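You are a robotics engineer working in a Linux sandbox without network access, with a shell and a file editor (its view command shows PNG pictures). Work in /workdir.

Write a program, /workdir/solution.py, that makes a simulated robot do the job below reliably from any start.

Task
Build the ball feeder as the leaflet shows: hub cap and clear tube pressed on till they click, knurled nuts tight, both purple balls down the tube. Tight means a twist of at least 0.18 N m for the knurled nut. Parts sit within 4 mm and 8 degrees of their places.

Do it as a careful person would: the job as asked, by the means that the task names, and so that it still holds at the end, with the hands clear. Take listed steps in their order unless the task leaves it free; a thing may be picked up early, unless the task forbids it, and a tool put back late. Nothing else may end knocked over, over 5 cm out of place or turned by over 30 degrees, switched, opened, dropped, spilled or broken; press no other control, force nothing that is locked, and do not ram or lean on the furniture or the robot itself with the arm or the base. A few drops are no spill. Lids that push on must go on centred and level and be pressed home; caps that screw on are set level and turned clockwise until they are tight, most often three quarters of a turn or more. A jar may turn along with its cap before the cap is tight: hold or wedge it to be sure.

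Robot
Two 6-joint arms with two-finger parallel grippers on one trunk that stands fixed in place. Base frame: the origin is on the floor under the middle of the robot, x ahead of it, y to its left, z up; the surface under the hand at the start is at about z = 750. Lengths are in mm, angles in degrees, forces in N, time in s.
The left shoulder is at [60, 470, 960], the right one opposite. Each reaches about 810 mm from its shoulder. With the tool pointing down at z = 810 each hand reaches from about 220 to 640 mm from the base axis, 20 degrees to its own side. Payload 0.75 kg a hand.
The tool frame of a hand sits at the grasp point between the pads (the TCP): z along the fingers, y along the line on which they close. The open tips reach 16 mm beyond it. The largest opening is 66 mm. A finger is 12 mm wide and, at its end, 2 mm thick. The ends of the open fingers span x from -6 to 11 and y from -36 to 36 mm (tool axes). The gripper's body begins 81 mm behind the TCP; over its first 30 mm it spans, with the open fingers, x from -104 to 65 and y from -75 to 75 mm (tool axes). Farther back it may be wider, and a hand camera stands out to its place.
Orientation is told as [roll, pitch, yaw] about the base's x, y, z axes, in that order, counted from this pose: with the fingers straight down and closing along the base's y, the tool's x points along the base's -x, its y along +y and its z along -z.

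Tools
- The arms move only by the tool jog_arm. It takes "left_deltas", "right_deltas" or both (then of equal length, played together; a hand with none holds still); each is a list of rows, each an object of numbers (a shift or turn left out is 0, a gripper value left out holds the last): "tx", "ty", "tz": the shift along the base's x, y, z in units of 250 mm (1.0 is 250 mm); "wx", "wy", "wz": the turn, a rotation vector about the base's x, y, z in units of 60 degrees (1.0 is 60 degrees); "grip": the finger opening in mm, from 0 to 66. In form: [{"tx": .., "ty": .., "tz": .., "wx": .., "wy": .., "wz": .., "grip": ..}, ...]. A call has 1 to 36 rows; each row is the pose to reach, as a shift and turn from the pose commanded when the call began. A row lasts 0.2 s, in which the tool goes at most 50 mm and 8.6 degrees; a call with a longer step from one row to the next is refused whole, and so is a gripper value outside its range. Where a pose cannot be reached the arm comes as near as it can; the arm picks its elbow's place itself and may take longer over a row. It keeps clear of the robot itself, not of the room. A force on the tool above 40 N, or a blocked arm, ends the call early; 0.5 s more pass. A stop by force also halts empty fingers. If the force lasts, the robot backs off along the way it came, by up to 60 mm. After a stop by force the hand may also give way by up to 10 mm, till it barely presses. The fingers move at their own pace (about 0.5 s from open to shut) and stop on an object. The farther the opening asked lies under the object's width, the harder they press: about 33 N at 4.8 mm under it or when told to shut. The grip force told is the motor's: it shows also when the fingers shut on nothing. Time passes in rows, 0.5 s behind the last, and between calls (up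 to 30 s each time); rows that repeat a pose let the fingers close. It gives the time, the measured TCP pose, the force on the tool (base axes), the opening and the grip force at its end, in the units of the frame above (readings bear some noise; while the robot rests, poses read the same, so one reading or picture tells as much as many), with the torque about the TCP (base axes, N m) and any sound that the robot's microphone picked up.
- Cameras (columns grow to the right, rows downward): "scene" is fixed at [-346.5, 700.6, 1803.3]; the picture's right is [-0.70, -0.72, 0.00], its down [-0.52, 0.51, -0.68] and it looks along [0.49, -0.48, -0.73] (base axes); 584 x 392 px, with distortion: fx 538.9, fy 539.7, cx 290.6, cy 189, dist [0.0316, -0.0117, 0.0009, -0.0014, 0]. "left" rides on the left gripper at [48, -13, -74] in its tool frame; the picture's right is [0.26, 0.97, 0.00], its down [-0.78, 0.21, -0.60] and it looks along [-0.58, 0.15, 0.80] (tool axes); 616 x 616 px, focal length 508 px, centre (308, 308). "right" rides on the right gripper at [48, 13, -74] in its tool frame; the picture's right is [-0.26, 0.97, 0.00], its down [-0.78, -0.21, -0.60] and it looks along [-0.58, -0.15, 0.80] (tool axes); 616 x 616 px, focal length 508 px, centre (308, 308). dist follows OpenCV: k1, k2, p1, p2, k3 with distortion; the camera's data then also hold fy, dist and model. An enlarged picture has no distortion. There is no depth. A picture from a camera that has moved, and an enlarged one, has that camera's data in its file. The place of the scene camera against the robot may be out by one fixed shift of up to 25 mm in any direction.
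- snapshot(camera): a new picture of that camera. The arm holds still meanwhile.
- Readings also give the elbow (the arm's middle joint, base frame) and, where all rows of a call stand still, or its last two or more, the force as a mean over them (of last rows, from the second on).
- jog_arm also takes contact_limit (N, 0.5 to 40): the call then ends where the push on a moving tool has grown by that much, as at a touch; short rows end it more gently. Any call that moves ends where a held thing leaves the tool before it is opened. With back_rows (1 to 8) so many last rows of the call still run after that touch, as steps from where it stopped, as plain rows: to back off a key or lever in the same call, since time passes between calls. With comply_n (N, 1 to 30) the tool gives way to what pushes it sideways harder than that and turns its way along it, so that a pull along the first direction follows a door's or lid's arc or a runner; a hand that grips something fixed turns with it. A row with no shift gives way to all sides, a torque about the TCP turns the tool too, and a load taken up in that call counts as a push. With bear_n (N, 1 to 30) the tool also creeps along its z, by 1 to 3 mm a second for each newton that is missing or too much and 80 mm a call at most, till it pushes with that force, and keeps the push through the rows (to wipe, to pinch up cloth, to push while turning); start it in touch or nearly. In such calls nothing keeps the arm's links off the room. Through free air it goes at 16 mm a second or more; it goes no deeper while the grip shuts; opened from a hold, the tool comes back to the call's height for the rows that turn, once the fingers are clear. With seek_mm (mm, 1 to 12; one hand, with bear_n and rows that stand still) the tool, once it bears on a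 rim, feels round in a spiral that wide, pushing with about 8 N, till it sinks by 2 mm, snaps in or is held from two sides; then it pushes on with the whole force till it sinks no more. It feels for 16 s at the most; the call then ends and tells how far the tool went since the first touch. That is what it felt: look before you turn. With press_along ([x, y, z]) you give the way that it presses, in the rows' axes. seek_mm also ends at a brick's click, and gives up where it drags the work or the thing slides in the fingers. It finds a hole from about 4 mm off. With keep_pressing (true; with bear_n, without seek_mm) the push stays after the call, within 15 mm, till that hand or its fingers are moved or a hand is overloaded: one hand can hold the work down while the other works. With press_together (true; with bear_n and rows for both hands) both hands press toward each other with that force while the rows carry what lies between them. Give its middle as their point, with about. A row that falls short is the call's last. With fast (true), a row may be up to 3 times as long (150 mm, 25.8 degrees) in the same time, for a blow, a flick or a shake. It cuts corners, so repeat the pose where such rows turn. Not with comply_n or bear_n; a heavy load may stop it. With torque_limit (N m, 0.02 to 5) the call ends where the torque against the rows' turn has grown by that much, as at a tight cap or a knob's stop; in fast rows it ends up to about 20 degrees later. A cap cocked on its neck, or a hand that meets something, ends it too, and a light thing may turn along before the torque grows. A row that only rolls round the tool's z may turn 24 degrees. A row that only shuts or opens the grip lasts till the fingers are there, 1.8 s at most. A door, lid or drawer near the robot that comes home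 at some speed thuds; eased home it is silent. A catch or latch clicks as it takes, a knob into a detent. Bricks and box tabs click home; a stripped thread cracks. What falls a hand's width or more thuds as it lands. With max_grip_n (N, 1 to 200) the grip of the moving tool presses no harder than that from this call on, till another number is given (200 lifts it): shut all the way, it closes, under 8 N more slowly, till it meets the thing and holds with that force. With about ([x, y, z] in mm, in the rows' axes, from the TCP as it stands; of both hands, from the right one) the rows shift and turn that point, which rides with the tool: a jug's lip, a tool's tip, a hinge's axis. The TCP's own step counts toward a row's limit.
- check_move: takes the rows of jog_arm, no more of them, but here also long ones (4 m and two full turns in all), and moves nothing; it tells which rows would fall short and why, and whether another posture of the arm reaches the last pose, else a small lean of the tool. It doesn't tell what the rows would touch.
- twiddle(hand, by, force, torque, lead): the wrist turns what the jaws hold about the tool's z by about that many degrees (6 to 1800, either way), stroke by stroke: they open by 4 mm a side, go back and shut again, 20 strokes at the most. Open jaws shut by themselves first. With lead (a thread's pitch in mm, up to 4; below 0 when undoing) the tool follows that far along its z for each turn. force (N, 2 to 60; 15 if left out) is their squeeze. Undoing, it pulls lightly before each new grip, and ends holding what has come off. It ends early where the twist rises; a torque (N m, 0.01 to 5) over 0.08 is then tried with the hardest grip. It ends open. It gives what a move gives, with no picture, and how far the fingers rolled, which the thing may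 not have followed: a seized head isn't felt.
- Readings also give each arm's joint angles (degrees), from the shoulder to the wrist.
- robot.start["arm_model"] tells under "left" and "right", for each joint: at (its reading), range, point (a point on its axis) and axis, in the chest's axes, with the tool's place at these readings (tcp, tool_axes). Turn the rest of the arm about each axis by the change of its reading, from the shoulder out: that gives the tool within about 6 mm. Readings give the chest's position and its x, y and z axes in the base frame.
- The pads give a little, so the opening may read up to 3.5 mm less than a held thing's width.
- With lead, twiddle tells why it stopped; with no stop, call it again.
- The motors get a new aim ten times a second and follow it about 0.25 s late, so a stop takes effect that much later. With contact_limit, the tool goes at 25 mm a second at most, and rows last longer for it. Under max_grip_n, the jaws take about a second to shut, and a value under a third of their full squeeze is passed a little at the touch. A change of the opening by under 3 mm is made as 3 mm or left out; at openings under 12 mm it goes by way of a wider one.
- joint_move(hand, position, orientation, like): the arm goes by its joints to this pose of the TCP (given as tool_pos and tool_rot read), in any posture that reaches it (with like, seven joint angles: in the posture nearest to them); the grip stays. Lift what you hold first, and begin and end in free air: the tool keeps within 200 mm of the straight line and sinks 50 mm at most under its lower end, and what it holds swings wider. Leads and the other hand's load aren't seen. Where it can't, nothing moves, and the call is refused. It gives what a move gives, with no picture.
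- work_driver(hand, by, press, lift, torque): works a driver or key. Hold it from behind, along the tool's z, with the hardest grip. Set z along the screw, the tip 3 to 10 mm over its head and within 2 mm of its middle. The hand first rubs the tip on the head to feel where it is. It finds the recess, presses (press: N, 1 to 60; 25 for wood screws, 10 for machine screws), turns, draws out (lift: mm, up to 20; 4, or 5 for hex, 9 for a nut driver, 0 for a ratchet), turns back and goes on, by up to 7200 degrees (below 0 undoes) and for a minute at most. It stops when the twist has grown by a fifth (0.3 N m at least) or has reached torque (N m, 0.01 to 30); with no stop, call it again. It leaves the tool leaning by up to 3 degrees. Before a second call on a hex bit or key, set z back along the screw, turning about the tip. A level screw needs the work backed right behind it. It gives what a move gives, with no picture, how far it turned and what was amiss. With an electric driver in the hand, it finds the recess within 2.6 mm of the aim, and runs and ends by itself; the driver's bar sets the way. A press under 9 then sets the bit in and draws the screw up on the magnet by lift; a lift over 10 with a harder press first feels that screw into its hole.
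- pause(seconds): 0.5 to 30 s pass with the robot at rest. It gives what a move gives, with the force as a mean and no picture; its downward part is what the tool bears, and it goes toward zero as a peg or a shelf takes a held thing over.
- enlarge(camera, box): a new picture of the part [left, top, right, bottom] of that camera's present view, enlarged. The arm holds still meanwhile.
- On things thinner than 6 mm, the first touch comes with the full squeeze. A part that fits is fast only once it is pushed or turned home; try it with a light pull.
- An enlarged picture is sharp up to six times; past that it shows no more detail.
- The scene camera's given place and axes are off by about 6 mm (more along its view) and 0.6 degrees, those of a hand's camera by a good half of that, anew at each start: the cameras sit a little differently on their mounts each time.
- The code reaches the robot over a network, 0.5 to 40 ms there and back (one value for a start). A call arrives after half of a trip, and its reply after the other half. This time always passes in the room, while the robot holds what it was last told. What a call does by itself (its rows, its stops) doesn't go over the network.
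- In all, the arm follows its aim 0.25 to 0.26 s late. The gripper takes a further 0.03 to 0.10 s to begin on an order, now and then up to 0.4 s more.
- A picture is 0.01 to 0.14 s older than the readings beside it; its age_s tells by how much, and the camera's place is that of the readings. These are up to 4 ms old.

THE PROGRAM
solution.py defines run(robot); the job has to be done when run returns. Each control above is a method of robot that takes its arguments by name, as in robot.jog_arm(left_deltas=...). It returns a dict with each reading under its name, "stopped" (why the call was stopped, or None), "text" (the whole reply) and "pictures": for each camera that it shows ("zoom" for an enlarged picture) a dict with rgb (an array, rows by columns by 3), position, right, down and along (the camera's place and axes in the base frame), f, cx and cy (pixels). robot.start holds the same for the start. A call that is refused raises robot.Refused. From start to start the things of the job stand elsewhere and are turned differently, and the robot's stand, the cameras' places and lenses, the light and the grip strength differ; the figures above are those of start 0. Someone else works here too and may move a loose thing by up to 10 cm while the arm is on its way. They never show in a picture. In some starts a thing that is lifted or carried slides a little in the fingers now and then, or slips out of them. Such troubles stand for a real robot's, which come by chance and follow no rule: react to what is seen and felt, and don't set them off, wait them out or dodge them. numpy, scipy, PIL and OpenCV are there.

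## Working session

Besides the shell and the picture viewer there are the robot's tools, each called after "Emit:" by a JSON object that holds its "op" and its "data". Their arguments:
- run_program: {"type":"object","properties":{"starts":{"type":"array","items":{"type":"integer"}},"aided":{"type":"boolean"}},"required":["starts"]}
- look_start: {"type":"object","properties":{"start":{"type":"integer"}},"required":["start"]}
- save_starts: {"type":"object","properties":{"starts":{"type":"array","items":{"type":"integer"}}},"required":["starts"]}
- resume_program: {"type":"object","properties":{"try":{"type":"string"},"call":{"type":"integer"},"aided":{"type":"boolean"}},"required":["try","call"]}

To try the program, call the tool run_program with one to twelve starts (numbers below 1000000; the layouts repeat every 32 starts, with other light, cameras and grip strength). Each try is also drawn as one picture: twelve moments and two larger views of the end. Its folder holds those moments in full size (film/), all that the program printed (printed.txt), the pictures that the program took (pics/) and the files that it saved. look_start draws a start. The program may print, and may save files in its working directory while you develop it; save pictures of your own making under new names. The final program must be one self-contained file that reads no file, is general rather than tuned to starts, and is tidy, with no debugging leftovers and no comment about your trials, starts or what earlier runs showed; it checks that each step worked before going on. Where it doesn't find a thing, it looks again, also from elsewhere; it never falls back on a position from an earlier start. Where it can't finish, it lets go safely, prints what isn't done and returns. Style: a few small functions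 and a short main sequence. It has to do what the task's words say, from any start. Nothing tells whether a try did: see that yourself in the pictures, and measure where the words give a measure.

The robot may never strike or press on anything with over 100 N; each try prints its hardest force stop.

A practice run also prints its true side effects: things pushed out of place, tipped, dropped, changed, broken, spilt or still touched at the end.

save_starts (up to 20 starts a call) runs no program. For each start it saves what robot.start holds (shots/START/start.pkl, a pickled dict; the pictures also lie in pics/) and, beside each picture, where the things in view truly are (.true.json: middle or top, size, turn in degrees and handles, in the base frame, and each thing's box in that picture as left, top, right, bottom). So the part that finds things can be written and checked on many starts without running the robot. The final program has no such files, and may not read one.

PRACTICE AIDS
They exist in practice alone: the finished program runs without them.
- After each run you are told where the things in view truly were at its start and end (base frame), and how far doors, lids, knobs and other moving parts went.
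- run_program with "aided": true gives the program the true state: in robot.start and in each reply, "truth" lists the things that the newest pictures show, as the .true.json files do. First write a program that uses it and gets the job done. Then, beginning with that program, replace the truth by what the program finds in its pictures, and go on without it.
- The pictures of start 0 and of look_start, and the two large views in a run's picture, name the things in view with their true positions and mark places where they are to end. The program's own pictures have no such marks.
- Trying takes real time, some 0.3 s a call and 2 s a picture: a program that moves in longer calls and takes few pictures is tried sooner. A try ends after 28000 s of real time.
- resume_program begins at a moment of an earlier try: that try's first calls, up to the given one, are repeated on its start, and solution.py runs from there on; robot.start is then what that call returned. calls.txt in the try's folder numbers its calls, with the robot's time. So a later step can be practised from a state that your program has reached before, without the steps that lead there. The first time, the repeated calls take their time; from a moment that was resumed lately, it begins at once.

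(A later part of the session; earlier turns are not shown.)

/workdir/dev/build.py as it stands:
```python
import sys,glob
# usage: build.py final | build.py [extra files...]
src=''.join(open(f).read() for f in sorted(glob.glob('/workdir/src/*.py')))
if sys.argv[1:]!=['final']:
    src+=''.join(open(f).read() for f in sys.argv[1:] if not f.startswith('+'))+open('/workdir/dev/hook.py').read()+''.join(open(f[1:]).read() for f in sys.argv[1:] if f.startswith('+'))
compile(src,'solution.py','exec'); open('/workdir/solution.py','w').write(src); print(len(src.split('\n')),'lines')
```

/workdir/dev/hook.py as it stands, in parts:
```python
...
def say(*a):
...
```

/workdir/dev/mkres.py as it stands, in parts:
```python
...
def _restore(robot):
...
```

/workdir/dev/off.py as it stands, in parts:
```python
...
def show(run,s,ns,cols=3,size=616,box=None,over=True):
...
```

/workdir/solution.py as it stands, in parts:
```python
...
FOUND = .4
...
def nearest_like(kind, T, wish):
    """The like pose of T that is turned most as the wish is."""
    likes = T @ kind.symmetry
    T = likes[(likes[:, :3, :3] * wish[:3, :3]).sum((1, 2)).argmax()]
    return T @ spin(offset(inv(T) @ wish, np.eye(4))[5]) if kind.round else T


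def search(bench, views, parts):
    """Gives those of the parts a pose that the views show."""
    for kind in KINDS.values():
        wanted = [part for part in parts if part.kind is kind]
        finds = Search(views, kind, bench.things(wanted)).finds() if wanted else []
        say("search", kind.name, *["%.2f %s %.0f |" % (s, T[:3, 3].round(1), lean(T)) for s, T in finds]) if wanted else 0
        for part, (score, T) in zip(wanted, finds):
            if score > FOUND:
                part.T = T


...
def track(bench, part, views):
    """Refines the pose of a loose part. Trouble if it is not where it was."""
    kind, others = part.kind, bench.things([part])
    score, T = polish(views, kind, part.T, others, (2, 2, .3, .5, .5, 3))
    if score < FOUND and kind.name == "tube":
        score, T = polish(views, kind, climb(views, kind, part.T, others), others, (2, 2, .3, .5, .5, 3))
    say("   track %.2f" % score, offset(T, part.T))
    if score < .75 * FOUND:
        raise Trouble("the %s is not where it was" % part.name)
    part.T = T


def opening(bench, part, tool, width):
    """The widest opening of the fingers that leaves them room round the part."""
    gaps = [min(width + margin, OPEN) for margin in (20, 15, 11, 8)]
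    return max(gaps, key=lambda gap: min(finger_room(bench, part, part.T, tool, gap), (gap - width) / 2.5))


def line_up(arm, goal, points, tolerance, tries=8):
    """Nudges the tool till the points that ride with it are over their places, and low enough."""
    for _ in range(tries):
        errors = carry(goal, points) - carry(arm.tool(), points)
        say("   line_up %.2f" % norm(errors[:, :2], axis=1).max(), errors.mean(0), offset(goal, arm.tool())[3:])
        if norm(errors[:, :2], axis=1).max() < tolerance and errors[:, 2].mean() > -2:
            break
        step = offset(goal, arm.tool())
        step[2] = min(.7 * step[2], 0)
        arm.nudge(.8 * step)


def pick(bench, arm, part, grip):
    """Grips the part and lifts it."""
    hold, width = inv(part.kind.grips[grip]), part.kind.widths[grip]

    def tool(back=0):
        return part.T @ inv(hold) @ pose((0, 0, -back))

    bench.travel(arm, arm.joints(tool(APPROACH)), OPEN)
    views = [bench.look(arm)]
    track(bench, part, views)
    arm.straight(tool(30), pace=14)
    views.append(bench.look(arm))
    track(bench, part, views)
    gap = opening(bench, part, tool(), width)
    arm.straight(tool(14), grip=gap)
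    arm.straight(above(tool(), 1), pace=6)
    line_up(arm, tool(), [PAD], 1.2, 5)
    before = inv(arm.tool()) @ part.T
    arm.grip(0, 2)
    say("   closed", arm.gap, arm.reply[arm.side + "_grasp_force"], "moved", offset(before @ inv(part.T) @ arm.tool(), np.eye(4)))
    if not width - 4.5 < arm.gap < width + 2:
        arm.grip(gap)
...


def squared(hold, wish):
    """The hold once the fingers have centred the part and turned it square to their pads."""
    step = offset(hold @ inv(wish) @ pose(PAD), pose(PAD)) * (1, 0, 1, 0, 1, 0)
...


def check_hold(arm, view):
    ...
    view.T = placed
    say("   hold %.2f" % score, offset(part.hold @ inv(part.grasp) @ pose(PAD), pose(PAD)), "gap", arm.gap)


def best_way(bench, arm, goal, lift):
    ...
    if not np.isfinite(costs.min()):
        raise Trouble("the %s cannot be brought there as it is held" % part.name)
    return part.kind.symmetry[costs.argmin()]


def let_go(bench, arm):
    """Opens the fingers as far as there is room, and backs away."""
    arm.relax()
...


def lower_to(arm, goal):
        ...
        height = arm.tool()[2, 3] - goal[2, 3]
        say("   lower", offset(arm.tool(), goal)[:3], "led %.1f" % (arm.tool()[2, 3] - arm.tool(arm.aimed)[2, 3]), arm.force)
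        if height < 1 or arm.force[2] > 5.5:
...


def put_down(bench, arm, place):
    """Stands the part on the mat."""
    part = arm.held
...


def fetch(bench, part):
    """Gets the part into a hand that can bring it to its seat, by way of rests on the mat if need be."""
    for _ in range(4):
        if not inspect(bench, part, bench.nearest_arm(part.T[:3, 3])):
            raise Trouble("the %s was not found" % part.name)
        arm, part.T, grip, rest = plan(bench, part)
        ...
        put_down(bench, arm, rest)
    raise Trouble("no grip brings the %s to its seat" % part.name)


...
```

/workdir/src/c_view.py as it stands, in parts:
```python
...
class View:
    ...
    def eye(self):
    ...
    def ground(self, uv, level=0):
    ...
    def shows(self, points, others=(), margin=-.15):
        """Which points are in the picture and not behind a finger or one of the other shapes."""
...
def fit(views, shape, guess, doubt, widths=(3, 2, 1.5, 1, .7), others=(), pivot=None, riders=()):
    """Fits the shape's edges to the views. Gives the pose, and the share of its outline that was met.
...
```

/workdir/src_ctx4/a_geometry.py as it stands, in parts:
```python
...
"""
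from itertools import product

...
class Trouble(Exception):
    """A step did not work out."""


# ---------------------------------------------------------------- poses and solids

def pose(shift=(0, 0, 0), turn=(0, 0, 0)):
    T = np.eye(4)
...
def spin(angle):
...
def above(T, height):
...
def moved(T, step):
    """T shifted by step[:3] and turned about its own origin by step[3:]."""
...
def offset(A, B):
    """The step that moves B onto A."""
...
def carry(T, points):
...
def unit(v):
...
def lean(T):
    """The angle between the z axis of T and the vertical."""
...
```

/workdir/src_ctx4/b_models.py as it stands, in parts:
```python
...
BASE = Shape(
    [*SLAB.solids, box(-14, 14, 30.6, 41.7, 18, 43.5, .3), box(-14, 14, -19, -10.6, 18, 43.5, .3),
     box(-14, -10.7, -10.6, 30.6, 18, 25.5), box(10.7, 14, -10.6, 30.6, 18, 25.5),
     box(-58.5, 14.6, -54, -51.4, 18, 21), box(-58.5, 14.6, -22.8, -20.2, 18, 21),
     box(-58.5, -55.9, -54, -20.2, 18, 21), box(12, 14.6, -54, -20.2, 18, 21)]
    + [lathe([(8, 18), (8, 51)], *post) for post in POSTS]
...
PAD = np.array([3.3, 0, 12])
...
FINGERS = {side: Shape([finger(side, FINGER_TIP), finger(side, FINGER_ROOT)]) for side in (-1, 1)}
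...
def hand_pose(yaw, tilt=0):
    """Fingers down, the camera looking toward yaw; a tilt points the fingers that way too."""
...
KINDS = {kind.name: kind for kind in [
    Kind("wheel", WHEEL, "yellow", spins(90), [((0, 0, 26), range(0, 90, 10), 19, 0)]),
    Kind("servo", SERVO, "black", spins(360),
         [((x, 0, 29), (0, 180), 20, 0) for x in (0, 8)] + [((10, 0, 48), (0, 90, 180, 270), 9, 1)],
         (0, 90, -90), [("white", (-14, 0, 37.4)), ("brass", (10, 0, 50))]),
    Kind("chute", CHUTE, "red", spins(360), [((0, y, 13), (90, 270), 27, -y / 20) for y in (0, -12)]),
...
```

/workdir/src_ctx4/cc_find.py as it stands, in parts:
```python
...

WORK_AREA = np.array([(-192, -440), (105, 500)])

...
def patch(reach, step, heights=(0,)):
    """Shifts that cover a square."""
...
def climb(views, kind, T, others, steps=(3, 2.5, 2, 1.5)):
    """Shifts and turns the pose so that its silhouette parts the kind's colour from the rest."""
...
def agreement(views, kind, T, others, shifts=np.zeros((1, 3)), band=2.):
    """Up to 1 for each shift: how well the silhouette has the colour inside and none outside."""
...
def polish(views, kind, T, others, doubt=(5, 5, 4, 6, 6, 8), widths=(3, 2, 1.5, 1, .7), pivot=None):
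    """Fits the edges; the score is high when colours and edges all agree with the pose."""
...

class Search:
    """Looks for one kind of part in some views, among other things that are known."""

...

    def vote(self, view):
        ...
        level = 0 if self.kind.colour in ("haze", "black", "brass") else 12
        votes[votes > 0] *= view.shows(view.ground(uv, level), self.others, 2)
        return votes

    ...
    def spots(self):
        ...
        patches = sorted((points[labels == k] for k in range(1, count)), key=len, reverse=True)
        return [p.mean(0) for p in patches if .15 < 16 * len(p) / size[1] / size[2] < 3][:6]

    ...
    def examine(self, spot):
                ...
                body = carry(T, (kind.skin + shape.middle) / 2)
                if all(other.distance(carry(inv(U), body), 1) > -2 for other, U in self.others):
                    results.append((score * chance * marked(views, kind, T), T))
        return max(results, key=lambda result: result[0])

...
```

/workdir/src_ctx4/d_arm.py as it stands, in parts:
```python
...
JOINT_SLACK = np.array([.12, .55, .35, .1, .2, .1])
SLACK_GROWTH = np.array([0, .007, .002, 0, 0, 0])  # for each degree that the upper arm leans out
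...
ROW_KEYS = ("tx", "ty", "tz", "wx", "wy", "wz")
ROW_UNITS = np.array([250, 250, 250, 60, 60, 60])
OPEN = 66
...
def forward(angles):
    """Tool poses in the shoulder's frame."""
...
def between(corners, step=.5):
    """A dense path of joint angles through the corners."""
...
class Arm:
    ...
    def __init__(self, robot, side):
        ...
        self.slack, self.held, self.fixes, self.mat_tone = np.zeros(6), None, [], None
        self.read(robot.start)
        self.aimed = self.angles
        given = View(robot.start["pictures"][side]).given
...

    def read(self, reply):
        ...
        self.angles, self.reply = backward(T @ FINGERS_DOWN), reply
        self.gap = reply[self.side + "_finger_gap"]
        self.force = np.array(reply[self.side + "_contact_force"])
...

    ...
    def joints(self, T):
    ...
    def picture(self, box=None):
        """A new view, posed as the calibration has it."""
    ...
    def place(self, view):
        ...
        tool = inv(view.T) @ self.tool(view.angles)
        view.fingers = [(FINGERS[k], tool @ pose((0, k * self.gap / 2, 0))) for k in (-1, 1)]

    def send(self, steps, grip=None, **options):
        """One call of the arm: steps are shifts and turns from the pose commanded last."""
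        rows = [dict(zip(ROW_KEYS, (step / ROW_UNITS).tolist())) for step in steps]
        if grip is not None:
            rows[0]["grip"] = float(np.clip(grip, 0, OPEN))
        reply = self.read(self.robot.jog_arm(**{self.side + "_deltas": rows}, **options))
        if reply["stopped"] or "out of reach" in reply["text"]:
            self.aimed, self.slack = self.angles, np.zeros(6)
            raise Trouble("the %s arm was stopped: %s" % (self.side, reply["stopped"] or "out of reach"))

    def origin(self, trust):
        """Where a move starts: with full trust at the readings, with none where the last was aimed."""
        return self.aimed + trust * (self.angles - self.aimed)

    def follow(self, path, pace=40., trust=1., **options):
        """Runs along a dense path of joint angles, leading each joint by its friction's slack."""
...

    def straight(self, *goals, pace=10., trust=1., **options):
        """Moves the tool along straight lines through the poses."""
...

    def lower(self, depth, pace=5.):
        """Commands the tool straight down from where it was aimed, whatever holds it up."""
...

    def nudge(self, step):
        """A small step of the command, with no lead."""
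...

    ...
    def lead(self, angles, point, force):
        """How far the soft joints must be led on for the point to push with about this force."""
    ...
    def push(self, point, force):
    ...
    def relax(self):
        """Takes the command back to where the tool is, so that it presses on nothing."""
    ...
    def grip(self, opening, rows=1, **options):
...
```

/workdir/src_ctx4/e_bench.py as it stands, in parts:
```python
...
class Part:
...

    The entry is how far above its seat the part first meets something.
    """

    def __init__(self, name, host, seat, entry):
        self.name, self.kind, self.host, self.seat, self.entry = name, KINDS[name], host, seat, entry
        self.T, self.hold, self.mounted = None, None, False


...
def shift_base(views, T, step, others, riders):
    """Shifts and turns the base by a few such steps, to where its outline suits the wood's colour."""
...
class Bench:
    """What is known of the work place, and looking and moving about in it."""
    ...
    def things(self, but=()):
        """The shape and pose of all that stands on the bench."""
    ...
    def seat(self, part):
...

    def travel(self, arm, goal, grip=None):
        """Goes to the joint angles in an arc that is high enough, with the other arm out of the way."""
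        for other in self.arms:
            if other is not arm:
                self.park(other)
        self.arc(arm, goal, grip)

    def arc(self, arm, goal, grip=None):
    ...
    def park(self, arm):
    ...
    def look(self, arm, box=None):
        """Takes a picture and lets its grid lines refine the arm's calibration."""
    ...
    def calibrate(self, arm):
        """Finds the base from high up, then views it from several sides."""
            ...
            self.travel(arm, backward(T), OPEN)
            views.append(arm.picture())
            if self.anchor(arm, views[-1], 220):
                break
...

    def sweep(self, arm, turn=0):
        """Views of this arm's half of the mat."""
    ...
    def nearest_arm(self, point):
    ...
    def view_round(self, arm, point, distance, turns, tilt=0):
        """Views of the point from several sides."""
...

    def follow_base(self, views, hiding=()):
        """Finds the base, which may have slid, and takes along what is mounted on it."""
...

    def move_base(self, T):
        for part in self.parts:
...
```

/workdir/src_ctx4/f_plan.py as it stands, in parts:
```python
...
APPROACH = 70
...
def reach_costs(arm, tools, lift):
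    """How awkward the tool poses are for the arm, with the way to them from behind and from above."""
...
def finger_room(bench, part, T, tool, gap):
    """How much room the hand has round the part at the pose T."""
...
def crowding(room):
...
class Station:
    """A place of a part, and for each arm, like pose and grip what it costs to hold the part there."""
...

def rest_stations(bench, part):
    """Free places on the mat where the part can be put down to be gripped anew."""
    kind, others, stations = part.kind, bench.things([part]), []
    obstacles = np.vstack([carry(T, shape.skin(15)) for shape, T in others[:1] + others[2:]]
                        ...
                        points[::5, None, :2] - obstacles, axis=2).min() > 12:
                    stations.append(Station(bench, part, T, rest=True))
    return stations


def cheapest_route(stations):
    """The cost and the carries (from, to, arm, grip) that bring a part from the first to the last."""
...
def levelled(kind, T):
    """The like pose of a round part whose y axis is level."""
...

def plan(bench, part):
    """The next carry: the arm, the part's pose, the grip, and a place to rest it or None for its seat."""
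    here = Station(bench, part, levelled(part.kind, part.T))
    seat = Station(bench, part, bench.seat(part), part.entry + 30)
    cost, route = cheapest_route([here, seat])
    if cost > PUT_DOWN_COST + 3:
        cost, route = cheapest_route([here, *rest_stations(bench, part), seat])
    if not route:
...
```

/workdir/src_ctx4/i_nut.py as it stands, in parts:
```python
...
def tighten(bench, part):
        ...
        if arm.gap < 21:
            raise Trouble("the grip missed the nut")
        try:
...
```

```bash
cd /workdir; export OMP_NUM_THREADS=1
python3 - <<'E'
def sub(p,old,new,count=1):
    s=open(p).read(); assert old in s,(p,old); open(p,'w').write(s.replace(old,new) if count==0 else s.replace(old,new,count))
def cut(p,a,b,new):
    s=open(p).read(); i=s.index(a); j=s.index(b,i) if b else len(s); open(p,'w').write(s[:i]+new+s[j:])
sub('src/a_geometry.py','from itertools import product','from copy import copy\nfrom itertools import product')
# ---- finding
p='src/cc_find.py'
sub(p,'WORK_AREA = np.array([(-192, -440), (105, 500)])','WORK_AREA = np.array([(-188, -440), (105, 500)])\nFOUND, SUSPECT, CLEAR = .45, .22, .65  # scores of a fit')
sub(p,'''        votes[votes > 0] *= view.shows(view.ground(uv, level), self.others, 2)
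''','''        ground = view.ground(uv, level)
        votes[votes > 0] *= view.shows(ground, self.others, 2) & (ground[:, 0] > WORK_AREA[0, 0] - level)
''')
sub(p,'''size[2] < 3][:6]''','''size[2] < 3][:8]''')
sub(p,'''                if all(other.distance(carry(inv(U), body), 1) > -2 for other, U in self.others):
''','''                free = all(other.distance(carry(inv(U), body), 1) > -2 for other, U in self.others)
                if free and body[:, 0].mean() > WORK_AREA[0, 0]:
''')
sub(p,'''class Search:''','''def refine(views, kind, T, others, doubt):
    """Polishes a pose that is nearly right, or else some millimetres off."""
    results = [polish(views, kind, T, others, doubt)]
    if results[0][0] < CLEAR:
        results.append(polish(views, kind, climb(views, kind, T, others), others, doubt))
    return max(results, key=lambda result: result[0])


class Search:''')
# ---- arm
p='src/d_arm.py'
sub(p,'''        view.fingers = [(FINGERS[k], tool @ pose((0, k * self.gap / 2, 0))) for k in (-1, 1)]
''','''        view.fingers = [(FINGERS[k], tool @ pose((0, k * self.gap / 2, 0))) for k in (-1, 1)]
        if self.held:
            view.fingers.append((self.held.kind.shape, tool @ self.held.hold))
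''')
cut(p,'    def send(self','    def origin(','''    def send(self, steps, grip=None, **options):
        """One call of the arm: steps are shifts and turns from the pose commanded last."""
        rows = [dict(zip(ROW_KEYS, (step / ROW_UNITS).tolist())) for step in steps]
        if grip is not None:
            rows[0]["grip"] = float(np.clip(grip, 0, OPEN))
        try:
            reply = self.read(self.robot.jog_arm(**{self.side + "_deltas": rows}, **options))
        except self.robot.Refused as refusal:
            raise Trouble("a move was refused: %s" % refusal)
        if reply["stopped"] or "out of reach" in reply["text"]:
            self.aimed, self.slack = self.angles, np.zeros(6)
            why = reply["stopped"] or "out of reach"
            raise (Resisted if "torque grew" in why else Trouble)("the %s arm: %s" % (self.side, why))

''')
cut(p,'    def follow(self','    def straight(','''    def follow(self, path, pace=40., trust=1., leads=0, **options):
        """Runs along a dense path of joint angles, leading each joint by its friction's slack."""
        path = np.vstack([self.origin(trust), path])
        aims, haste = [path[0] + self.slack], 3 if options.get("fast") else 1
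        for before, after in zip(path, path[1:]):
            band = JOINT_SLACK + SLACK_GROWTH * max(after[1], 0)
            self.slack = np.clip(self.slack + 4 * (after - before), -band, band)
            aims.append(after + self.slack)
        aims, self.aimed = np.array(aims), path[-1]
        aims[1:] += leads
        steps = offset(forward(aims[1:]), forward(aims[:-1]))
        spent = np.maximum(norm(steps[:, :3], axis=1) / pace, norm(steps[:, 3:], axis=1) / min(pace, 8))
        spent = np.r_[0, np.cumsum(spent / haste + 1e-9)]
        speeds = np.ones(int(spent[-1] + 1.9))
        speeds[[0, -1]] = .55
        marks = np.r_[0, np.cumsum(speeds), speeds.sum()] * spent[-1] / speeds.sum()
        poses = forward(np.array([np.interp(marks, spent, joint) for joint in aims.T]).T)
        for first in range(0, len(poses) - 1, 36):
            self.send(offset(poses[first + 1:first + 37], poses[first]), **options)

''')
cut(p,'    def lower(self','    def nudge(','''    def shift(self, step, pace=6.):
        """Moves the command on by the step, whatever holds the tool up."""
        self.straight(moved(self.tool(self.aimed), step), pace=pace, trust=0)

''')
sub('src/a_geometry.py','''    """A step did not work out."""
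''','''    """A step did not work out."""


class Resisted(Trouble):
    """A turn met its torque limit."""
''')
# ---- bench
p='src/e_bench.py'
sub(p,'''        self.T, self.hold, self.mounted = None, None, False
''','''        self.T, self.hold, self.mounted, self.leads = None, None, False, []

    @property
    def middle(self):
        return carry(self.T, self.kind.shape.middle)
''')
sub(p,'''    The entry is how far above its seat the part first meets something.
''','''    The entry is how far above its seat the part first meets something. T is its pose if that is
    known, the hold its pose in the hand, and the leads are places where to look for it.
''')
sub(p,'''    def travel(self, arm, goal, grip=None):
        """Goes to the joint angles in an arc that is high enough, with the other arm out of the way."""
        for other in self.arms:
            if other is not arm:
                self.park(other)
        self.arc(arm, goal, grip)
''','''    def travel(self, arm, goal, grip=OPEN):
        """Goes to the joint angles in an arc that is high enough, with the other arm out of the way."""
        for other in self.arms:
            if other is not arm:
                self.park(other)
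        self.arc(arm, goal, None if arm.held else grip)
''')
sub(p,', OPEN)',')',0)
sub(p,'150))\n            views.append(arm.picture())','150))\n            views.append(arm.picture())')
cut(p,'    def follow_base(','    def move_base(','''    def follow_base(self, views, searches=((), (3, 1.5), (8, 4, 2), (12, 12, 8, 4, 2), (32, 20, 12, 8, 4, 2))):
        """Fits the base, which may have slid, with all that is mounted on it. Gives the share that fits."""
        mounted = [part for part in self.parts if part.mounted and part.T is not None]
        riders = [(part.kind.shape, inv(self.base) @ part.T) for part in mounted if part.name != "tube"]
        others, results = self.things(mounted)[1:], []
        for steps in searches:
            T = self.base
            for step in steps:
                T = shift_base(views, T, step, others, riders)
            results.append(fit(views, BASE, T, (3, 3, .01, .01, .01, 2), (4, 3, 2, 1.5, 1, .7, .5), others,
                               riders=riders))
            say("   base", offset(results[-1][0], self.base)[[0, 1, 5]], "at", offset(results[-1][0], np.eye(4))[[0, 1, 5]], "met %.2f" % results[-1][1])
            if results[-1][1] > .7:
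                break
        return max(results, key=lambda result: result[1])

    def find_base(self, arm):
        """Looks at the work from two sides, or from more if the base is not clear. Gives the views."""
        for distance, turns in ((270, (30, -35)), (350, (-60, 0, 55))):
            views = self.view_round(arm, carry(self.base, (0, 0, 30)), distance, turns)
            T, met = self.follow_base(views)
            if met > .55:
                self.move_base(T)
                return views
        raise Trouble("the feeder's base was not found")

''')
sub('src/f_plan.py','''def plan(bench, part):
    """The next carry: the arm, the part's pose, the grip, and a place to rest it or None for its seat."""
    here = Station(bench, part, levelled(part.kind, part.T))
''','''def plan(bench, part):
    """The next carry: the arm, the part's pose, the grip, and a place to rest it or None for its seat."""
    here = Station(bench, part, levelled(part.kind, part.T))
''')
E
cat > src/g_handle.py <<'E'


# ---------------------------------------------------------------- looking for parts, picking and placing

FINE = (2, 1.5, 1, .7, .5, .4)


def nearest_like(kind, T, wish):
    """The like pose of T that is turned most as the wish is."""
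    likes = T @ kind.symmetry
    T = likes[(likes[:, :3, :3] * wish[:3, :3]).sum((1, 2)).argmax()]
    return T @ spin(offset(inv(T) @ wish, np.eye(4))[5]) if kind.round else T


def search(bench, views, parts):
    """Gives those of the parts a pose that the views show. Returns the places of weaker finds."""
    kind = parts[0].kind
    finds = Search(views, kind, bench.things(parts)).finds()
    say("search", kind.name, *["%.2f %s %.0f |" % (s, T[:3, 3].round(1), lean(T)) for s, T in finds[:4]])
    sure = [T for score, T in finds if score > FOUND][:len(parts)]
    for part, T in zip(parts, sorted(sure, key=lambda T: -T[1, 3])):
        part.T = T
    return [carry(T, kind.shape.middle) for score, T in finds[len(sure):] if score > SUSPECT][:2]


def survey(bench, views):
    """Seeks all loose parts whose place is not known in these views."""
    for kind in KINDS.values():
        missing = [part for part in bench.parts if part.kind is kind and part.T is None and not part.mounted]
        suspects = search(bench, views, missing) if missing else []
        for part in missing:
            part.leads = suspects[:]


def locate(bench, part):
    """Measures a loose part from near by. If it is not there, looks all over the bench from new sides."""
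    for turn in (0, -50, 45, None):
        for _ in range(5):
            if part.T is None and not part.leads:
                break
            spot = part.leads.pop(0) if part.T is None else part.middle
            views = bench.view_round(bench.nearest_arm(spot), spot, 200 + part.kind.shape.radius, (-40, 35))
            part.T = None
            search(bench, views, [part])
            if part.T is not None and norm(part.middle - spot) < 30:
                return
        if turn is not None:
            survey(bench, [view for arm in bench.arms for view in bench.sweep(arm, turn)])
    raise Trouble("the %s was not found" % part.name)


def track(bench, part, views):
    """Refines the pose of a loose part. Trouble if it is not where it was."""
    score, T = refine(views, part.kind, part.T, bench.things([part]), (2, 2, .3, .5, .5, 3))
    say("   track %.2f" % score, offset(T, part.T))
    if score < .8 * FOUND or norm(offset(T, part.T)[:3]) > 6:
        raise Trouble("the %s is not where it was" % part.name)
    part.T = T


def opening(bench, part, tool, width):
    """The widest opening of the fingers that leaves them room round the part."""
    gaps = [min(width + margin, OPEN) for margin in (20, 15, 11, 8)]
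    return max(gaps, key=lambda gap: min(finger_room(bench, part, part.T, tool, gap), (gap - width) / 2.5))


def line_up(arm, goal, points, tolerance, tries):
    """Nudges the tool till the points that ride with it are over their places, and low enough."""
    for _ in range(tries):
        errors = carry(goal, points) - carry(arm.tool(), points)
        say("   line_up %.2f" % norm(errors[:, :2], axis=1).max(), errors.mean(0), offset(goal, arm.tool())[3:])
        if norm(errors[:, :2], axis=1).max() < tolerance and errors[:, 2].mean() > -2:
            break
        step = offset(goal, arm.tool())
        step[2] = min(.7 * step[2], 0)
        arm.nudge(.8 * step)


def pick(bench, arm, part, grip):
    """Grips the part and lifts it."""
    hold, width = inv(part.kind.grips[grip]), part.kind.widths[grip]

    def tool(back=0):
        return part.T @ inv(hold) @ pose((0, 0, -back))

    bench.travel(arm, arm.joints(tool(APPROACH)))
    views = [bench.look(arm)]
    track(bench, part, views)
    arm.straight(tool(30), pace=14)
    views.append(bench.look(arm))
    track(bench, part, views)
    gap = opening(bench, part, tool(), width)
    arm.straight(tool(14), grip=gap)
    arm.straight(above(tool(), 1), pace=6)
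    line_up(arm, tool(), [PAD], 1.2, 5)
    before = inv(arm.tool()) @ part.T
    arm.grip(0, 2)
    say("   closed", arm.gap, arm.reply[arm.side + "_grasp_force"], "moved", offset(before @ inv(part.T) @ arm.tool(), np.eye(4)))
    if not width - 4.5 < arm.gap < width + 2:
        arm.grip(gap)
        arm.straight(tool(APPROACH))
        raise Trouble("the grip missed the " + part.name)
    part.hold = part.grasp = squared(moved(before, offset(inv(arm.tool()) @ part.T, before) / 2), hold)
    arm.held, part.T, part.width, part.leads = part, None, arm.gap, [part.middle]
    arm.straight(above(arm.tool(), max(45, part.entry + 10)))


def squared(hold, wish):
    """The hold once the fingers have centred the part and turned it square to their pads."""
    step = offset(hold @ inv(wish) @ pose(PAD), pose(PAD)) * (1, 0, 1, 0, 1, 0)
    return moved(pose(PAD), step) @ pose(-PAD) @ wish


def check_hold(arm, view):
    """Measures how the part lies in the fingers, where it may have slid."""
    part, view = arm.held, copy(view)
    view.T, view.fingers = inv(arm.tool(view.angles)) @ view.T, view.fingers[:2]
    score, part.hold = polish([view], part.kind, part.grasp, (), (.6, .15, .6, .2, 1.5, .2), FINE, PAD)
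    say("   hold %.2f" % score, offset(part.hold @ inv(part.grasp) @ pose(PAD), pose(PAD)), "gap", arm.gap)
    shifts, guesses = patch(10.5, 1.5)[:, [0, 2, 1]], []
    for pitch in range(-32, 33, 4) if part.name != "ball" else [0]:
        T = pose(PAD, (0, pitch, 0)) @ pose(-PAD) @ part.grasp
        worth = agreement([view], part.kind, T, (), shifts, 1.5) - .002 * (norm(shifts, axis=1) + abs(pitch) / 2)
        guesses.append((worth.max(), pose(shifts[worth.argmax()]) @ T))
    for _, guess in sorted(guesses, key=lambda guess: -guess[0])[:3]:
        other, T = polish([view], part.kind, guess, (), (2, .15, 2, .2, 4, .2), FINE, PAD)
        if other > max(score + .06, FOUND):
            say("   SLID %.2f" % other, offset(T @ inv(part.grasp) @ pose(PAD), pose(PAD)))
            score, part.hold, part.grasp = other, T, T


def holding_costs(bench, arm, goal, lift):
    """For each like pose of the goal, what it costs to bring the part there as it is held."""
    part = arm.held
    likes = goal @ part.kind.symmetry
    tools = likes @ inv(part.hold)
    costs = np.where(tools[:, 2, 2] < 0, reach_costs(arm, tools, lift), np.inf)
    costs[costs > costs.min() + 6] = np.inf
    for i in np.flatnonzero(np.isfinite(costs)):
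        costs[i] += crowding(max(1, finger_room(bench, part, likes[i], tools[i], arm.gap + 9)))
    return costs


def best_way(bench, arm, goal, lift):
    """The turn from the goal to the like pose that suits the hand best."""
    costs = holding_costs(bench, arm, goal, lift)
    if not np.isfinite(costs.min()):
        raise Trouble("the %s cannot be brought there as it is held" % arm.held.name)
    return arm.held.kind.symmetry[costs.argmin()]


def let_go(bench, arm):
    """Opens the fingers as far as there is room, and backs away."""
    arm.relax()
    part, tool = arm.held, arm.tool()
    part.T, arm.held = tool @ part.hold, None
    arm.grip(opening(bench, part, tool, arm.gap + 1.5), 2)
    arm.straight(tool @ pose((0, 0, -15)), above(tool @ pose((0, 0, -45)), 25))


def lower_to(arm, goal, force=6.):
    """Lowers the tool to the goal, unless the force holds it up. Gives the height that is left."""
    for _ in range(12):
        height = arm.tool()[2, 3] - goal[2, 3]
        say("   lower", offset(arm.tool(), goal)[:3], "led %.1f" % (arm.tool()[2, 3] - arm.tool(arm.aimed)[2, 3]), arm.force)
        if height < .8 or arm.force[2] > force:
            break
        arm.shift(np.r_[0, 0, -np.clip(height + 2, 4, 20), 0, 0, 0])
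    return arm.tool()[2, 3] - goal[2, 3]


def put_down(bench, arm, place):
    """Stands the part on the mat."""
    part = arm.held
    place = place @ best_way(bench, arm, place, 40)
    bench.travel(arm, arm.joints(above(place, 40) @ inv(part.hold)))
    check_hold(arm, bench.look(arm))
    arm.straight(above(place, 12) @ inv(part.hold))
    arm.aimed = arm.angles
    lower_to(arm, above(place, -.5) @ inv(part.hold))
    let_go(bench, arm)


def set_aside(bench, arm):
    """Puts what the hand holds down on the free place that it reaches best."""
    places = rest_places(bench, arm.held)
    if not places:
        raise Trouble("there is no room for the " + arm.held.name)
    put_down(bench, arm, min(places, key=lambda T: holding_costs(bench, arm, T, 40).min()))


def fetch(bench, part):
    """Gets the part into a hand that can bring it to its seat, by way of rests on the mat if need be."""
    for _ in range(4):
        locate(bench, part)
        arm, part.T, grip, rest = plan(bench, part)
        pick(bench, arm, part, grip)
        if rest is None:
            return arm
        put_down(bench, arm, rest)
    raise Trouble("no grip brings the %s to its seat" % part.name)
E
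python3 - <<'E'
def sub(p,old,new):
    s=open(p).read(); assert old in s,(p,old); open(p,'w').write(s.replace(old,new,1))
p='/workdir/src/f_plan.py'
sub(p,'def rest_stations(bench, part):','def rest_places(bench, part):')
sub(p,'kind, others, stations = part.kind, bench.things([part]), []','kind, others, places = part.kind, bench.things([part]), []')
sub(p,'stations.append(Station(bench, part, T, rest=True))\n    return stations','places.append(T)\n    return places')
sub(p,'cost, route = cheapest_route([here, *rest_stations(bench, part), seat])','rests = [Station(bench, part, T, rest=True) for T in rest_places(bench, part)]\n        cost, route = cheapest_route([here, *rests, seat])')
E
grep -n "travel(" src/*.py | cut -c1-150
```

```text
src/e_bench.py:87:    def travel(self, arm, goal, grip=OPEN):
src/e_bench.py:159:            self.travel(arm, backward(T))
src/e_bench.py:167:            self.travel(arm, self.aim(arm, point, distance, yaw * arm.sign, tilt, 150))
src/e_bench.py:184:                self.travel(arm, goal)
src/e_bench.py:198:                self.travel(arm, goal)
src/g_handle.py:86:    bench.travel(arm, arm.joints(tool(APPROACH)))
src/g_handle.py:176:    bench.travel(arm, arm.joints(above(place, 40) @ inv(part.hold)))
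src/h_mount.py:27:    bench.travel(arm, arm.joints(tool(part.entry + 30)))
src/i_nut.py:64:    bench.travel(arm, arm.joints(tools()[0] @ pose((0, 0, -35))), NUT_GAP)
```

```bash
cd /workdir; export OMP_NUM_THREADS=1
cat > src/h_mount.py <<'E'


# ---------------------------------------------------------------- mounting

AIMS = [(0, 0)] * 3 + [(1.3 * np.cos(a), 1.3 * np.sin(a)) for a in np.arange(6) * 2.4]


def hover(bench, arm, part):
    """Brings the part over its seat and checks both in the picture. Gives the turn that it goes in with."""
    for sure in (False, True):
        way = best_way(bench, arm, bench.seat(part), part.entry + 30)
        bench.travel(arm, arm.joints(above(bench.seat(part) @ way, part.entry + 30) @ inv(part.hold)))
        view = bench.look(arm)
        check_hold(arm, view)
        arm.place(view)
        T, met = bench.follow_base([view], [()])
        if met > .72:
            bench.move_base(T)
        if met > .72 or sure:
            return way
        bench.find_base(arm)


def insert(bench, arm, part):
    """Lowers the part into its seat as far as it slides. Where it meets a rim, it lifts and aims anew."""
    way, drift = hover(bench, arm, part), np.zeros(3)
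    ends = np.outer((-1, 1), (part.kind.shape.high[0] * (not part.kind.round), 0, 0))

    def tool(height, aside=(0, 0, 0)):
        return pose(aside) @ above(bench.seat(part) @ way, height) @ inv(part.hold)

    for x, y in AIMS:
        arm.straight(tool(part.entry + 13), pace=7)
        check_hold(arm, bench.look(arm))
        aside, points = (x, y, 0) - drift, carry(part.hold @ inv(way), ends)
        arm.straight(tool(part.entry + 6, aside), pace=5)
        line_up(arm, tool(part.entry + 4, aside), points, .6, 5)
        arm.aimed = arm.angles
        inside = part.entry - min(part.entry, 4)
        if part.name == "ball" or lower_to(arm, tool(inside), 7.5) < 1.5:
            left = lower_to(arm, tool(0), 7.5)
            say("   left %.1f" % left, arm.force)
            if left < 3.5:
                return
        drift += .6 * (carry(arm.tool(), points) - carry(tool(0, (x, y, 0)), points)).mean(0) * (1, 1, 0)
        say("   RIM, drift", drift)
        arm.relax()
        arm.straight(above(arm.tool(), 12), tool(part.entry + 22))
    raise Trouble("the %s does not go in" % part.name)


def press(arm, point):
    """Presses down on the point harder and harder. True once something clicks."""
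    for force in (8, 13, 18, 23, 28, 32, 32):
        if arm.clicked:
            break
        arm.push(point, .8 * (arm.force * (.5, .5, 1) - (0, 0, force)))
        say("   push", force, arm.tool()[:3, 3], arm.force)
    return arm.clicked


def review(bench, arm, part):
    """Looks at the work and measures where the part sits. It counts as mounted only if that is its seat."""
    before, part.T, part.mounted = inv(bench.base) @ part.T, None, False
    views = bench.find_base(arm)
    seat = bench.seat(part) if part.name != "nut" else bench.base @ before
    score, T = refine(views, part.kind, seat, bench.things(), (1, 1, 2, 2, 2, 2))
    say("   review %.2f met %.2f" % (score, fit(views, part.kind.shape, T, [.1] * 6, (.7,), bench.things())[1]), offset(T, bench.seat(part)))
    T = fit(views, part.kind.shape, pose(T[:3, 3] - seat[:3, 3]) @ seat, (.7, .7, .7, .1, .1, 1.5), FINE[2:], bench.things())[0]
    part.T, part.mounted = T, True
    if part.name == "ball": part.T = None
E
cat > src/i_nut.py <<'E'


# ---------------------------------------------------------------- tightening the nuts

KNURL = np.array([0, 0, 10.5])
NUT_GAP = 46
NUT_DOWN = 86


def round_nut(part, yaws, tilt):
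    """Tool poses with the pads at the middle of the nut's knurl."""
    return np.array([pose(carry(part.T, KNURL)) @ hand_pose(yaw, tilt) @ pose(-PAD) for yaw in yaws])


def stroke_plan(bench, part):
    """The arm, the tilt and the yaws, in clockwise order, of the best stroke round the nut."""
    yaws, options = np.arange(360, -360, -10), []
    for arm in bench.arms:
        for tilt in range(0, 56, 5):
            tools = round_nut(part, yaws, tilt)
            angles = arm.joints(tools)
            strain = np.maximum(arm.strain(angles), arm.strain(arm.joints(above(tools, 12))))
            good = strain < 1
            good[good] = [finger_room(bench, part, part.T, above(T, -7), NUT_GAP) > 1 for T in tools[good]]
            strain[~good | (np.abs(np.diff(angles, axis=0, prepend=angles[:1])).max(1) > 25)] = np.inf
            for count in range(6, 29, 2):
                costs = np.lib.stride_tricks.sliding_window_view(strain, count).max(1)
                first = costs.argmin()
                options.append((costs[first] + tilt / 40 + 8 / count, arm, tilt, yaws[first:first + count]))
    cost, *way = min(options, key=lambda option: option[0])
    say("stroke %.2f" % cost, way[0].side, "tilt", way[1], "yaws", way[2][0], way[2][-1], "sweep", way[2][0] - way[2][-1], way[0].joints(round_nut(part, way[2][[0, -1]], way[1])).round().ravel())
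    if not np.isfinite(cost):
        raise Trouble("no hand can turn the nut")
    return way


def watch_nut(bench, arm, part):
    """Measures where the nut is, and lets the base follow it if that has slid."""
    score, T = refine([bench.look(arm)], part.kind, part.T, (), (2, 2, 1, .2, .2, .2))
    say("   nut %.2f" % score, T[:3, 3], "pad off", carry(inv(arm.tool()) @ T, KNURL) - PAD)
    if score < FOUND:
        raise Trouble("the nut is out of sight")
    shift = T[:3, 3] - part.T[:3, 3]
    bench.move_base(pose(shift * (1, 1, 0)) @ bench.base)
    part.T = above(part.T, shift[2])


def turn(arm, middle, sweep, **options):
    """Turns the hand clockwise about the upright line through the point, bearing down a little."""
    turns = np.linspace(0, sweep, int(sweep) + 2)
    path = arm.joints(np.array([pose(middle) @ spin(-a) @ pose(-middle) @ arm.tool() for a in turns]))
    leads = np.array([arm.lead(angles, middle, (0, 0, -5)) for angles in path])
    arm.follow(path, leads=leads * np.clip(np.minimum(turns, sweep - turns) / 8, 0, 1)[:, None], **options)


def stroke(bench, arm, part, tilt, yaws, **options):
    """Grips the nut, turns it through the yaws, lets go and swings back. True if it met the torque limit."""
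    watch_nut(bench, arm, part)
    start = round_nut(part, yaws[:1], tilt)[0]
    for _ in range(3):
        miss = carry(inv(arm.tool()) @ part.T, KNURL) - PAD
        if abs(miss[1]) < 1.5 and norm(miss) < 3.5:
            break
        arm.straight(above(start, 10), start, pace=6)
        say("   again", carry(inv(arm.tool()) @ part.T, KNURL) - PAD)
    middle, resisted = carry(inv(arm.tool()) @ part.T, KNURL) * (1, 0, 1), False
    arm.grip(0)
    say("   gripped", arm.gap, arm.reply[arm.side + "_grasp_force"], arm.force, arm.torque, "moved", carry(arm.tool(), middle) - carry(part.T, KNURL))
    if arm.gap < 21:
        raise Trouble("the grip missed the nut")
    before = arm.tool()
    try:
        turn(arm, carry(arm.tool(), middle), yaws[0] - yaws[-1], **options)
    except Resisted:
        resisted = True
    say("   turned", "RESISTED" * resisted, options, "by %.1f" % offset(arm.tool(), before)[5], carry(arm.tool(), middle) - carry(part.T, KNURL), arm.force, arm.torque, "about nut %.2f" % (arm.torque + np.cross(arm.tool()[:3, 3] - carry(arm.tool(), middle), arm.force) / 1000)[2])
    arm.grip(NUT_GAP)
    tools = round_nut(part, yaws, tilt)
    reached = max(1, norm(arm.joints(tools) - arm.angles, axis=1).argmin())
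    lifts = 7 * np.clip(np.linspace(0, 4, reached + 1), 0, 1)
    back = [above(T, lift) for T, lift in zip(tools, lifts)][::-1]
    arm.follow(between(arm.joints(np.array(back))), fast=True)
    return resisted


def tighten(bench, part):
    """Runs the nut down till it resists, pulls it up slowly, and tries whether it bears the twist."""
    arm, tilt, yaws = stroke_plan(bench, part)
    bench.travel(arm, arm.joints(round_nut(part, yaws, tilt)[0] @ pose((0, 0, -35))), NUT_GAP)
    watch_nut(bench, arm, part)
    start = round_nut(part, yaws, tilt)[0]
    arm.straight(above(start, 8), start, pace=6)
    for _ in range(3000 // (yaws[0] - yaws[-1]) + 4):
        if stroke(bench, arm, part, tilt, yaws, torque_limit=.15):
            stroke(bench, arm, part, tilt, yaws[:5], pace=2, torque_limit=.35)
            if stroke(bench, arm, part, tilt, yaws[:3], pace=1, torque_limit=.2) and part.T[2, 3] < NUT_DOWN:
                arm.straight(above(arm.tool(), 40))
                return arm
    raise Trouble("the nut does not get tight")
E
cat > src/j_main.py <<'E'


def mount(bench, part):
    say("=====", part.name)
    arm = fetch(bench, part)
    arm.clicked = False
    insert(bench, arm, part)
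    if part.name in ("cap", "tube"):
        say("   clicked", press(arm, bench.seat(part)[:3, 3]))
    let_go(bench, arm)
    review(bench, arm, part)
    if part.name == "nut":
        say("=====", "tighten")
        review(bench, tighten(bench, part), part)


def run(robot):
    bench = Bench(robot)
    say("bench", bench)
    views = [view for arm in bench.arms for view in bench.calibrate(arm)]
    bench.move_base(bench.follow_base(views)[0])
    survey(bench, views)
    for part in bench.parts:
        mount(bench, part)
E
python3 - <<'E'
def sub(p,old,new):
    s=open(p).read(); assert old in s,(p,old); open(p,'w').write(s.replace(old,new,1))
p='/workdir/src/d_arm.py'
sub(p,'''        self.read(robot.start)
''','''        self.clicked = False
        self.read(robot.start)
''')
sub(p,'''        self.gap = reply[''','''        self.clicked |= "snap" in str(reply.get("heard"))
        self.gap = reply[''')
E
cat > dev/x_nut.py <<'E'

def _truth(bench, arm):
    arm.picture(); say('   truth', [(t['name'][:6], t['centre'], t['yaw'], t['tilt']) for t in _REC['calls'][-1][3].get('truth', []) if any(k in t['name'] for k in ('nut', 'base', 'tube', 'purple'))])
def _seek(bench, arm, part, aside):
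    way = hover(bench, arm, part)
    def tool(h, a=(0,0,0)): return pose(a) @ above(bench.seat(part) @ way, h) @ inv(part.hold)
    arm.straight(tool(part.entry + 13), pace=7); check_hold(arm, bench.look(arm))
    arm.straight(tool(part.entry + 6, aside), pace=5); line_up(arm, tool(part.entry + 4, aside), carry(part.hold, [(0,0,0)]), .6, 4); arm.aimed = arm.angles
    say('   before seek', offset(arm.tool() @ part.hold, bench.seat(part) @ way)[:3])
    down = forward(arm.joints(above(arm.tool(), -5)))[:3, 3] - forward(arm.angles)[:3, 3]
    try: arm.send(np.zeros((3, 6)), bear_n=8, seek_mm=4, press_along=unit(down).tolist())
    except Trouble as t: say('trouble', t)
    say('   after seek', offset(arm.tool() @ part.hold, bench.seat(part) @ way)[:3], arm.force, arm.clicked)
    arm.aimed = arm.angles
    for _ in range(4):
        if arm.force[2] < 2: break
        arm.push(arm.tool()[:3, 3], arm.force * (.5, .5, 1)); arm.aimed = arm.angles; say('   unload', arm.force)
    say('   after unload', offset(arm.tool() @ part.hold, bench.seat(part) @ way)[:3], arm.force)
    _truth(bench, arm)
    if not arm.clicked: arm.straight(above(arm.tool(), 35))
def _run(robot):
    global stroke_plan
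    bench = _restore(robot); P = bench.parts
    for a in bench.arms: a.clicked = False
    for p in P: p.leads = []
    for part in P[7:]:
        say('=====', part.name)
        arm = fetch(bench, part); arm.clicked = False
        if part.name != 'ball':
            _seek(bench, arm, part, (2, -1.5, 0))
        if not arm.clicked: insert(bench, arm, part)
        say('=====', 'inserted')
        if part.name == 'tube': say('   clicked', press(arm, bench.seat(part)[:3, 3]))
        let_go(bench, arm); review(bench, arm, part); _truth(bench, arm)
        if part.name == 'nut':
            say('=====', 'tighten')
            _sp = stroke_plan
            def stroke_plan(bench, part):
                a = bench.arms[1]; x, y = part.T[:2, 3] - a.calibration[12:14]; yaw = int(np.degrees(np.arctan2(y, x)) / 10) * 10
                yaws = np.arange(yaw + 50, yaw - 51, -10); say('strain', a.strain(a.joints(round_nut(part, yaws, 30))))
                return a, 30, yaws
            try: arm = tighten(bench, part)
            except Trouble as t: say('TROUBLE', t); arm = bench.arms[1]; arm.grip(NUT_GAP); arm.straight(above(arm.tool(), 40))
            _truth(bench, arm)
            a, tilt, yaws = stroke_plan(bench, part); start = round_nut(part, yaws, tilt)[0]; a.straight(above(start, 8), start, pace=6)
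            for k in range(2): stroke(bench, a, part, tilt, yaws[:5], pace=2); _truth(bench, a)
            a.straight(above(a.tool(), 40))
            review(bench, arm, part); _truth(bench, arm)
E
python3 dev/mkres.py 14 0 288; python3 dev/build.py +dev/state.py +dev/x_nut.py
```

```text
1749 lines
```

Emit:
{"op": "resume_program", "data": {"try": "014_start0", "call": 288, "aided": true}}

```text
start 0: the program ran to its end; ended at 946 s after 314 calls; force stops 0; side effects: none; picture: runs/017_start0/film.png
truly, at the start (base frame, mm): servo middle [247.0, 243.0, 795.0], turned 115.0 degrees; ball chute middle [246.0, 1.0, 771.0], turned 82.0 degrees; shelf plate middle [425.0, -160.0, 767.0], turned -90.0 degrees; pocket wheel middle [386.0, 371.0, 772.0], turned 42.0 degrees; tube bridge middle [340.0, -287.0, 771.0], turned -9.0 degrees; purple ball middle [252.0, 109.0, 766.0], turned -154.0 degrees; purple ball middle [226.0, 319.0, 766.0], turned -16.0 degrees; knurled nut middle [258.0, -81.0, 764.0], turned 32.0 degrees; knurled nut middle [371.0, -153.0, 764.0], turned -88.0 degrees; hub cap middle [358.0, -48.0, 764.0], turned -9.0 degrees; clear tube middle [321.0, 200.0, 770.0], turned 77.0 degrees; feeder base middle [390.0, 60.0, 807.0], turned -90.0 degrees; green work board middle [340.0, 60.0, 757.0], turned -90.0 degrees; ball feeder leaflet middle [572.0, 30.0, 883.0], turned -90.0 degrees; craft stick middle [495.0, -350.0, 751.0], turned -78.0 degrees; green ball middle [539.0, -437.0, 769.0], turned 90.0 degrees
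truly, at the end (base frame, mm): servo middle [392.0, 45.0, 813.0], turned -108.0 degrees; ball chute middle [357.0, 7.0, 789.0], turned -108.0 degrees; shelf plate middle [419.0, 26.0, 810.0], turned -108.0 degrees; pocket wheel middle [389.0, 36.0, 829.0], turned -18.0 degrees; tube bridge middle [419.0, 26.0, 830.0], turned -108.0 degrees; purple ball middle [419.0, 27.0, 841.0], turned -168.0 degrees; knurled nut middle [438.0, 85.0, 854.0], turned -157.0 degrees; knurled nut middle [400.0, -33.0, 848.0], turned 41.0 degrees; hub cap middle [389.0, 36.0, 851.0], turned -155.0 degrees; clear tube middle [419.0, 26.0, 867.0], turned 38.0 degrees; feeder base middle [389.0, 36.0, 807.0], turned -108.0 degrees; green work board middle [340.0, 60.0, 757.0], turned -90.0 degrees; ball feeder leaflet middle [572.0, 30.0, 883.0], turned -90.0 degrees; yellow ball middle [532.0, -456.0, 769.0], turned -90.0 degrees; green ball middle [539.0, -437.0, 769.0], turned 90.0 degrees; red ball middle [550.0, -463.0, 769.0], turned 90.0 degrees
truly, parts that move: alt key slides from 0 (shut) to 2 (open) mm: -0 at the start, -0 to -0 on the way, -0 at the end; fn key slides from 0 (shut) to 2 (open) mm: -0 at the start, -0 to -0 on the way, -0 at the end; ctrl key slides from 0 (shut) to 2 (open) mm: -0 at the start, -0 to -0 on the way, -0 at the end; space key slides from 0 (shut) to 2 (open) mm: -0 at the start, -0 to -0 on the way, -0 at the end; Z key slides from 0 (shut) to 2 (open) mm: -0 at the start, -0 to -0 on the way, -0 at the end
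```

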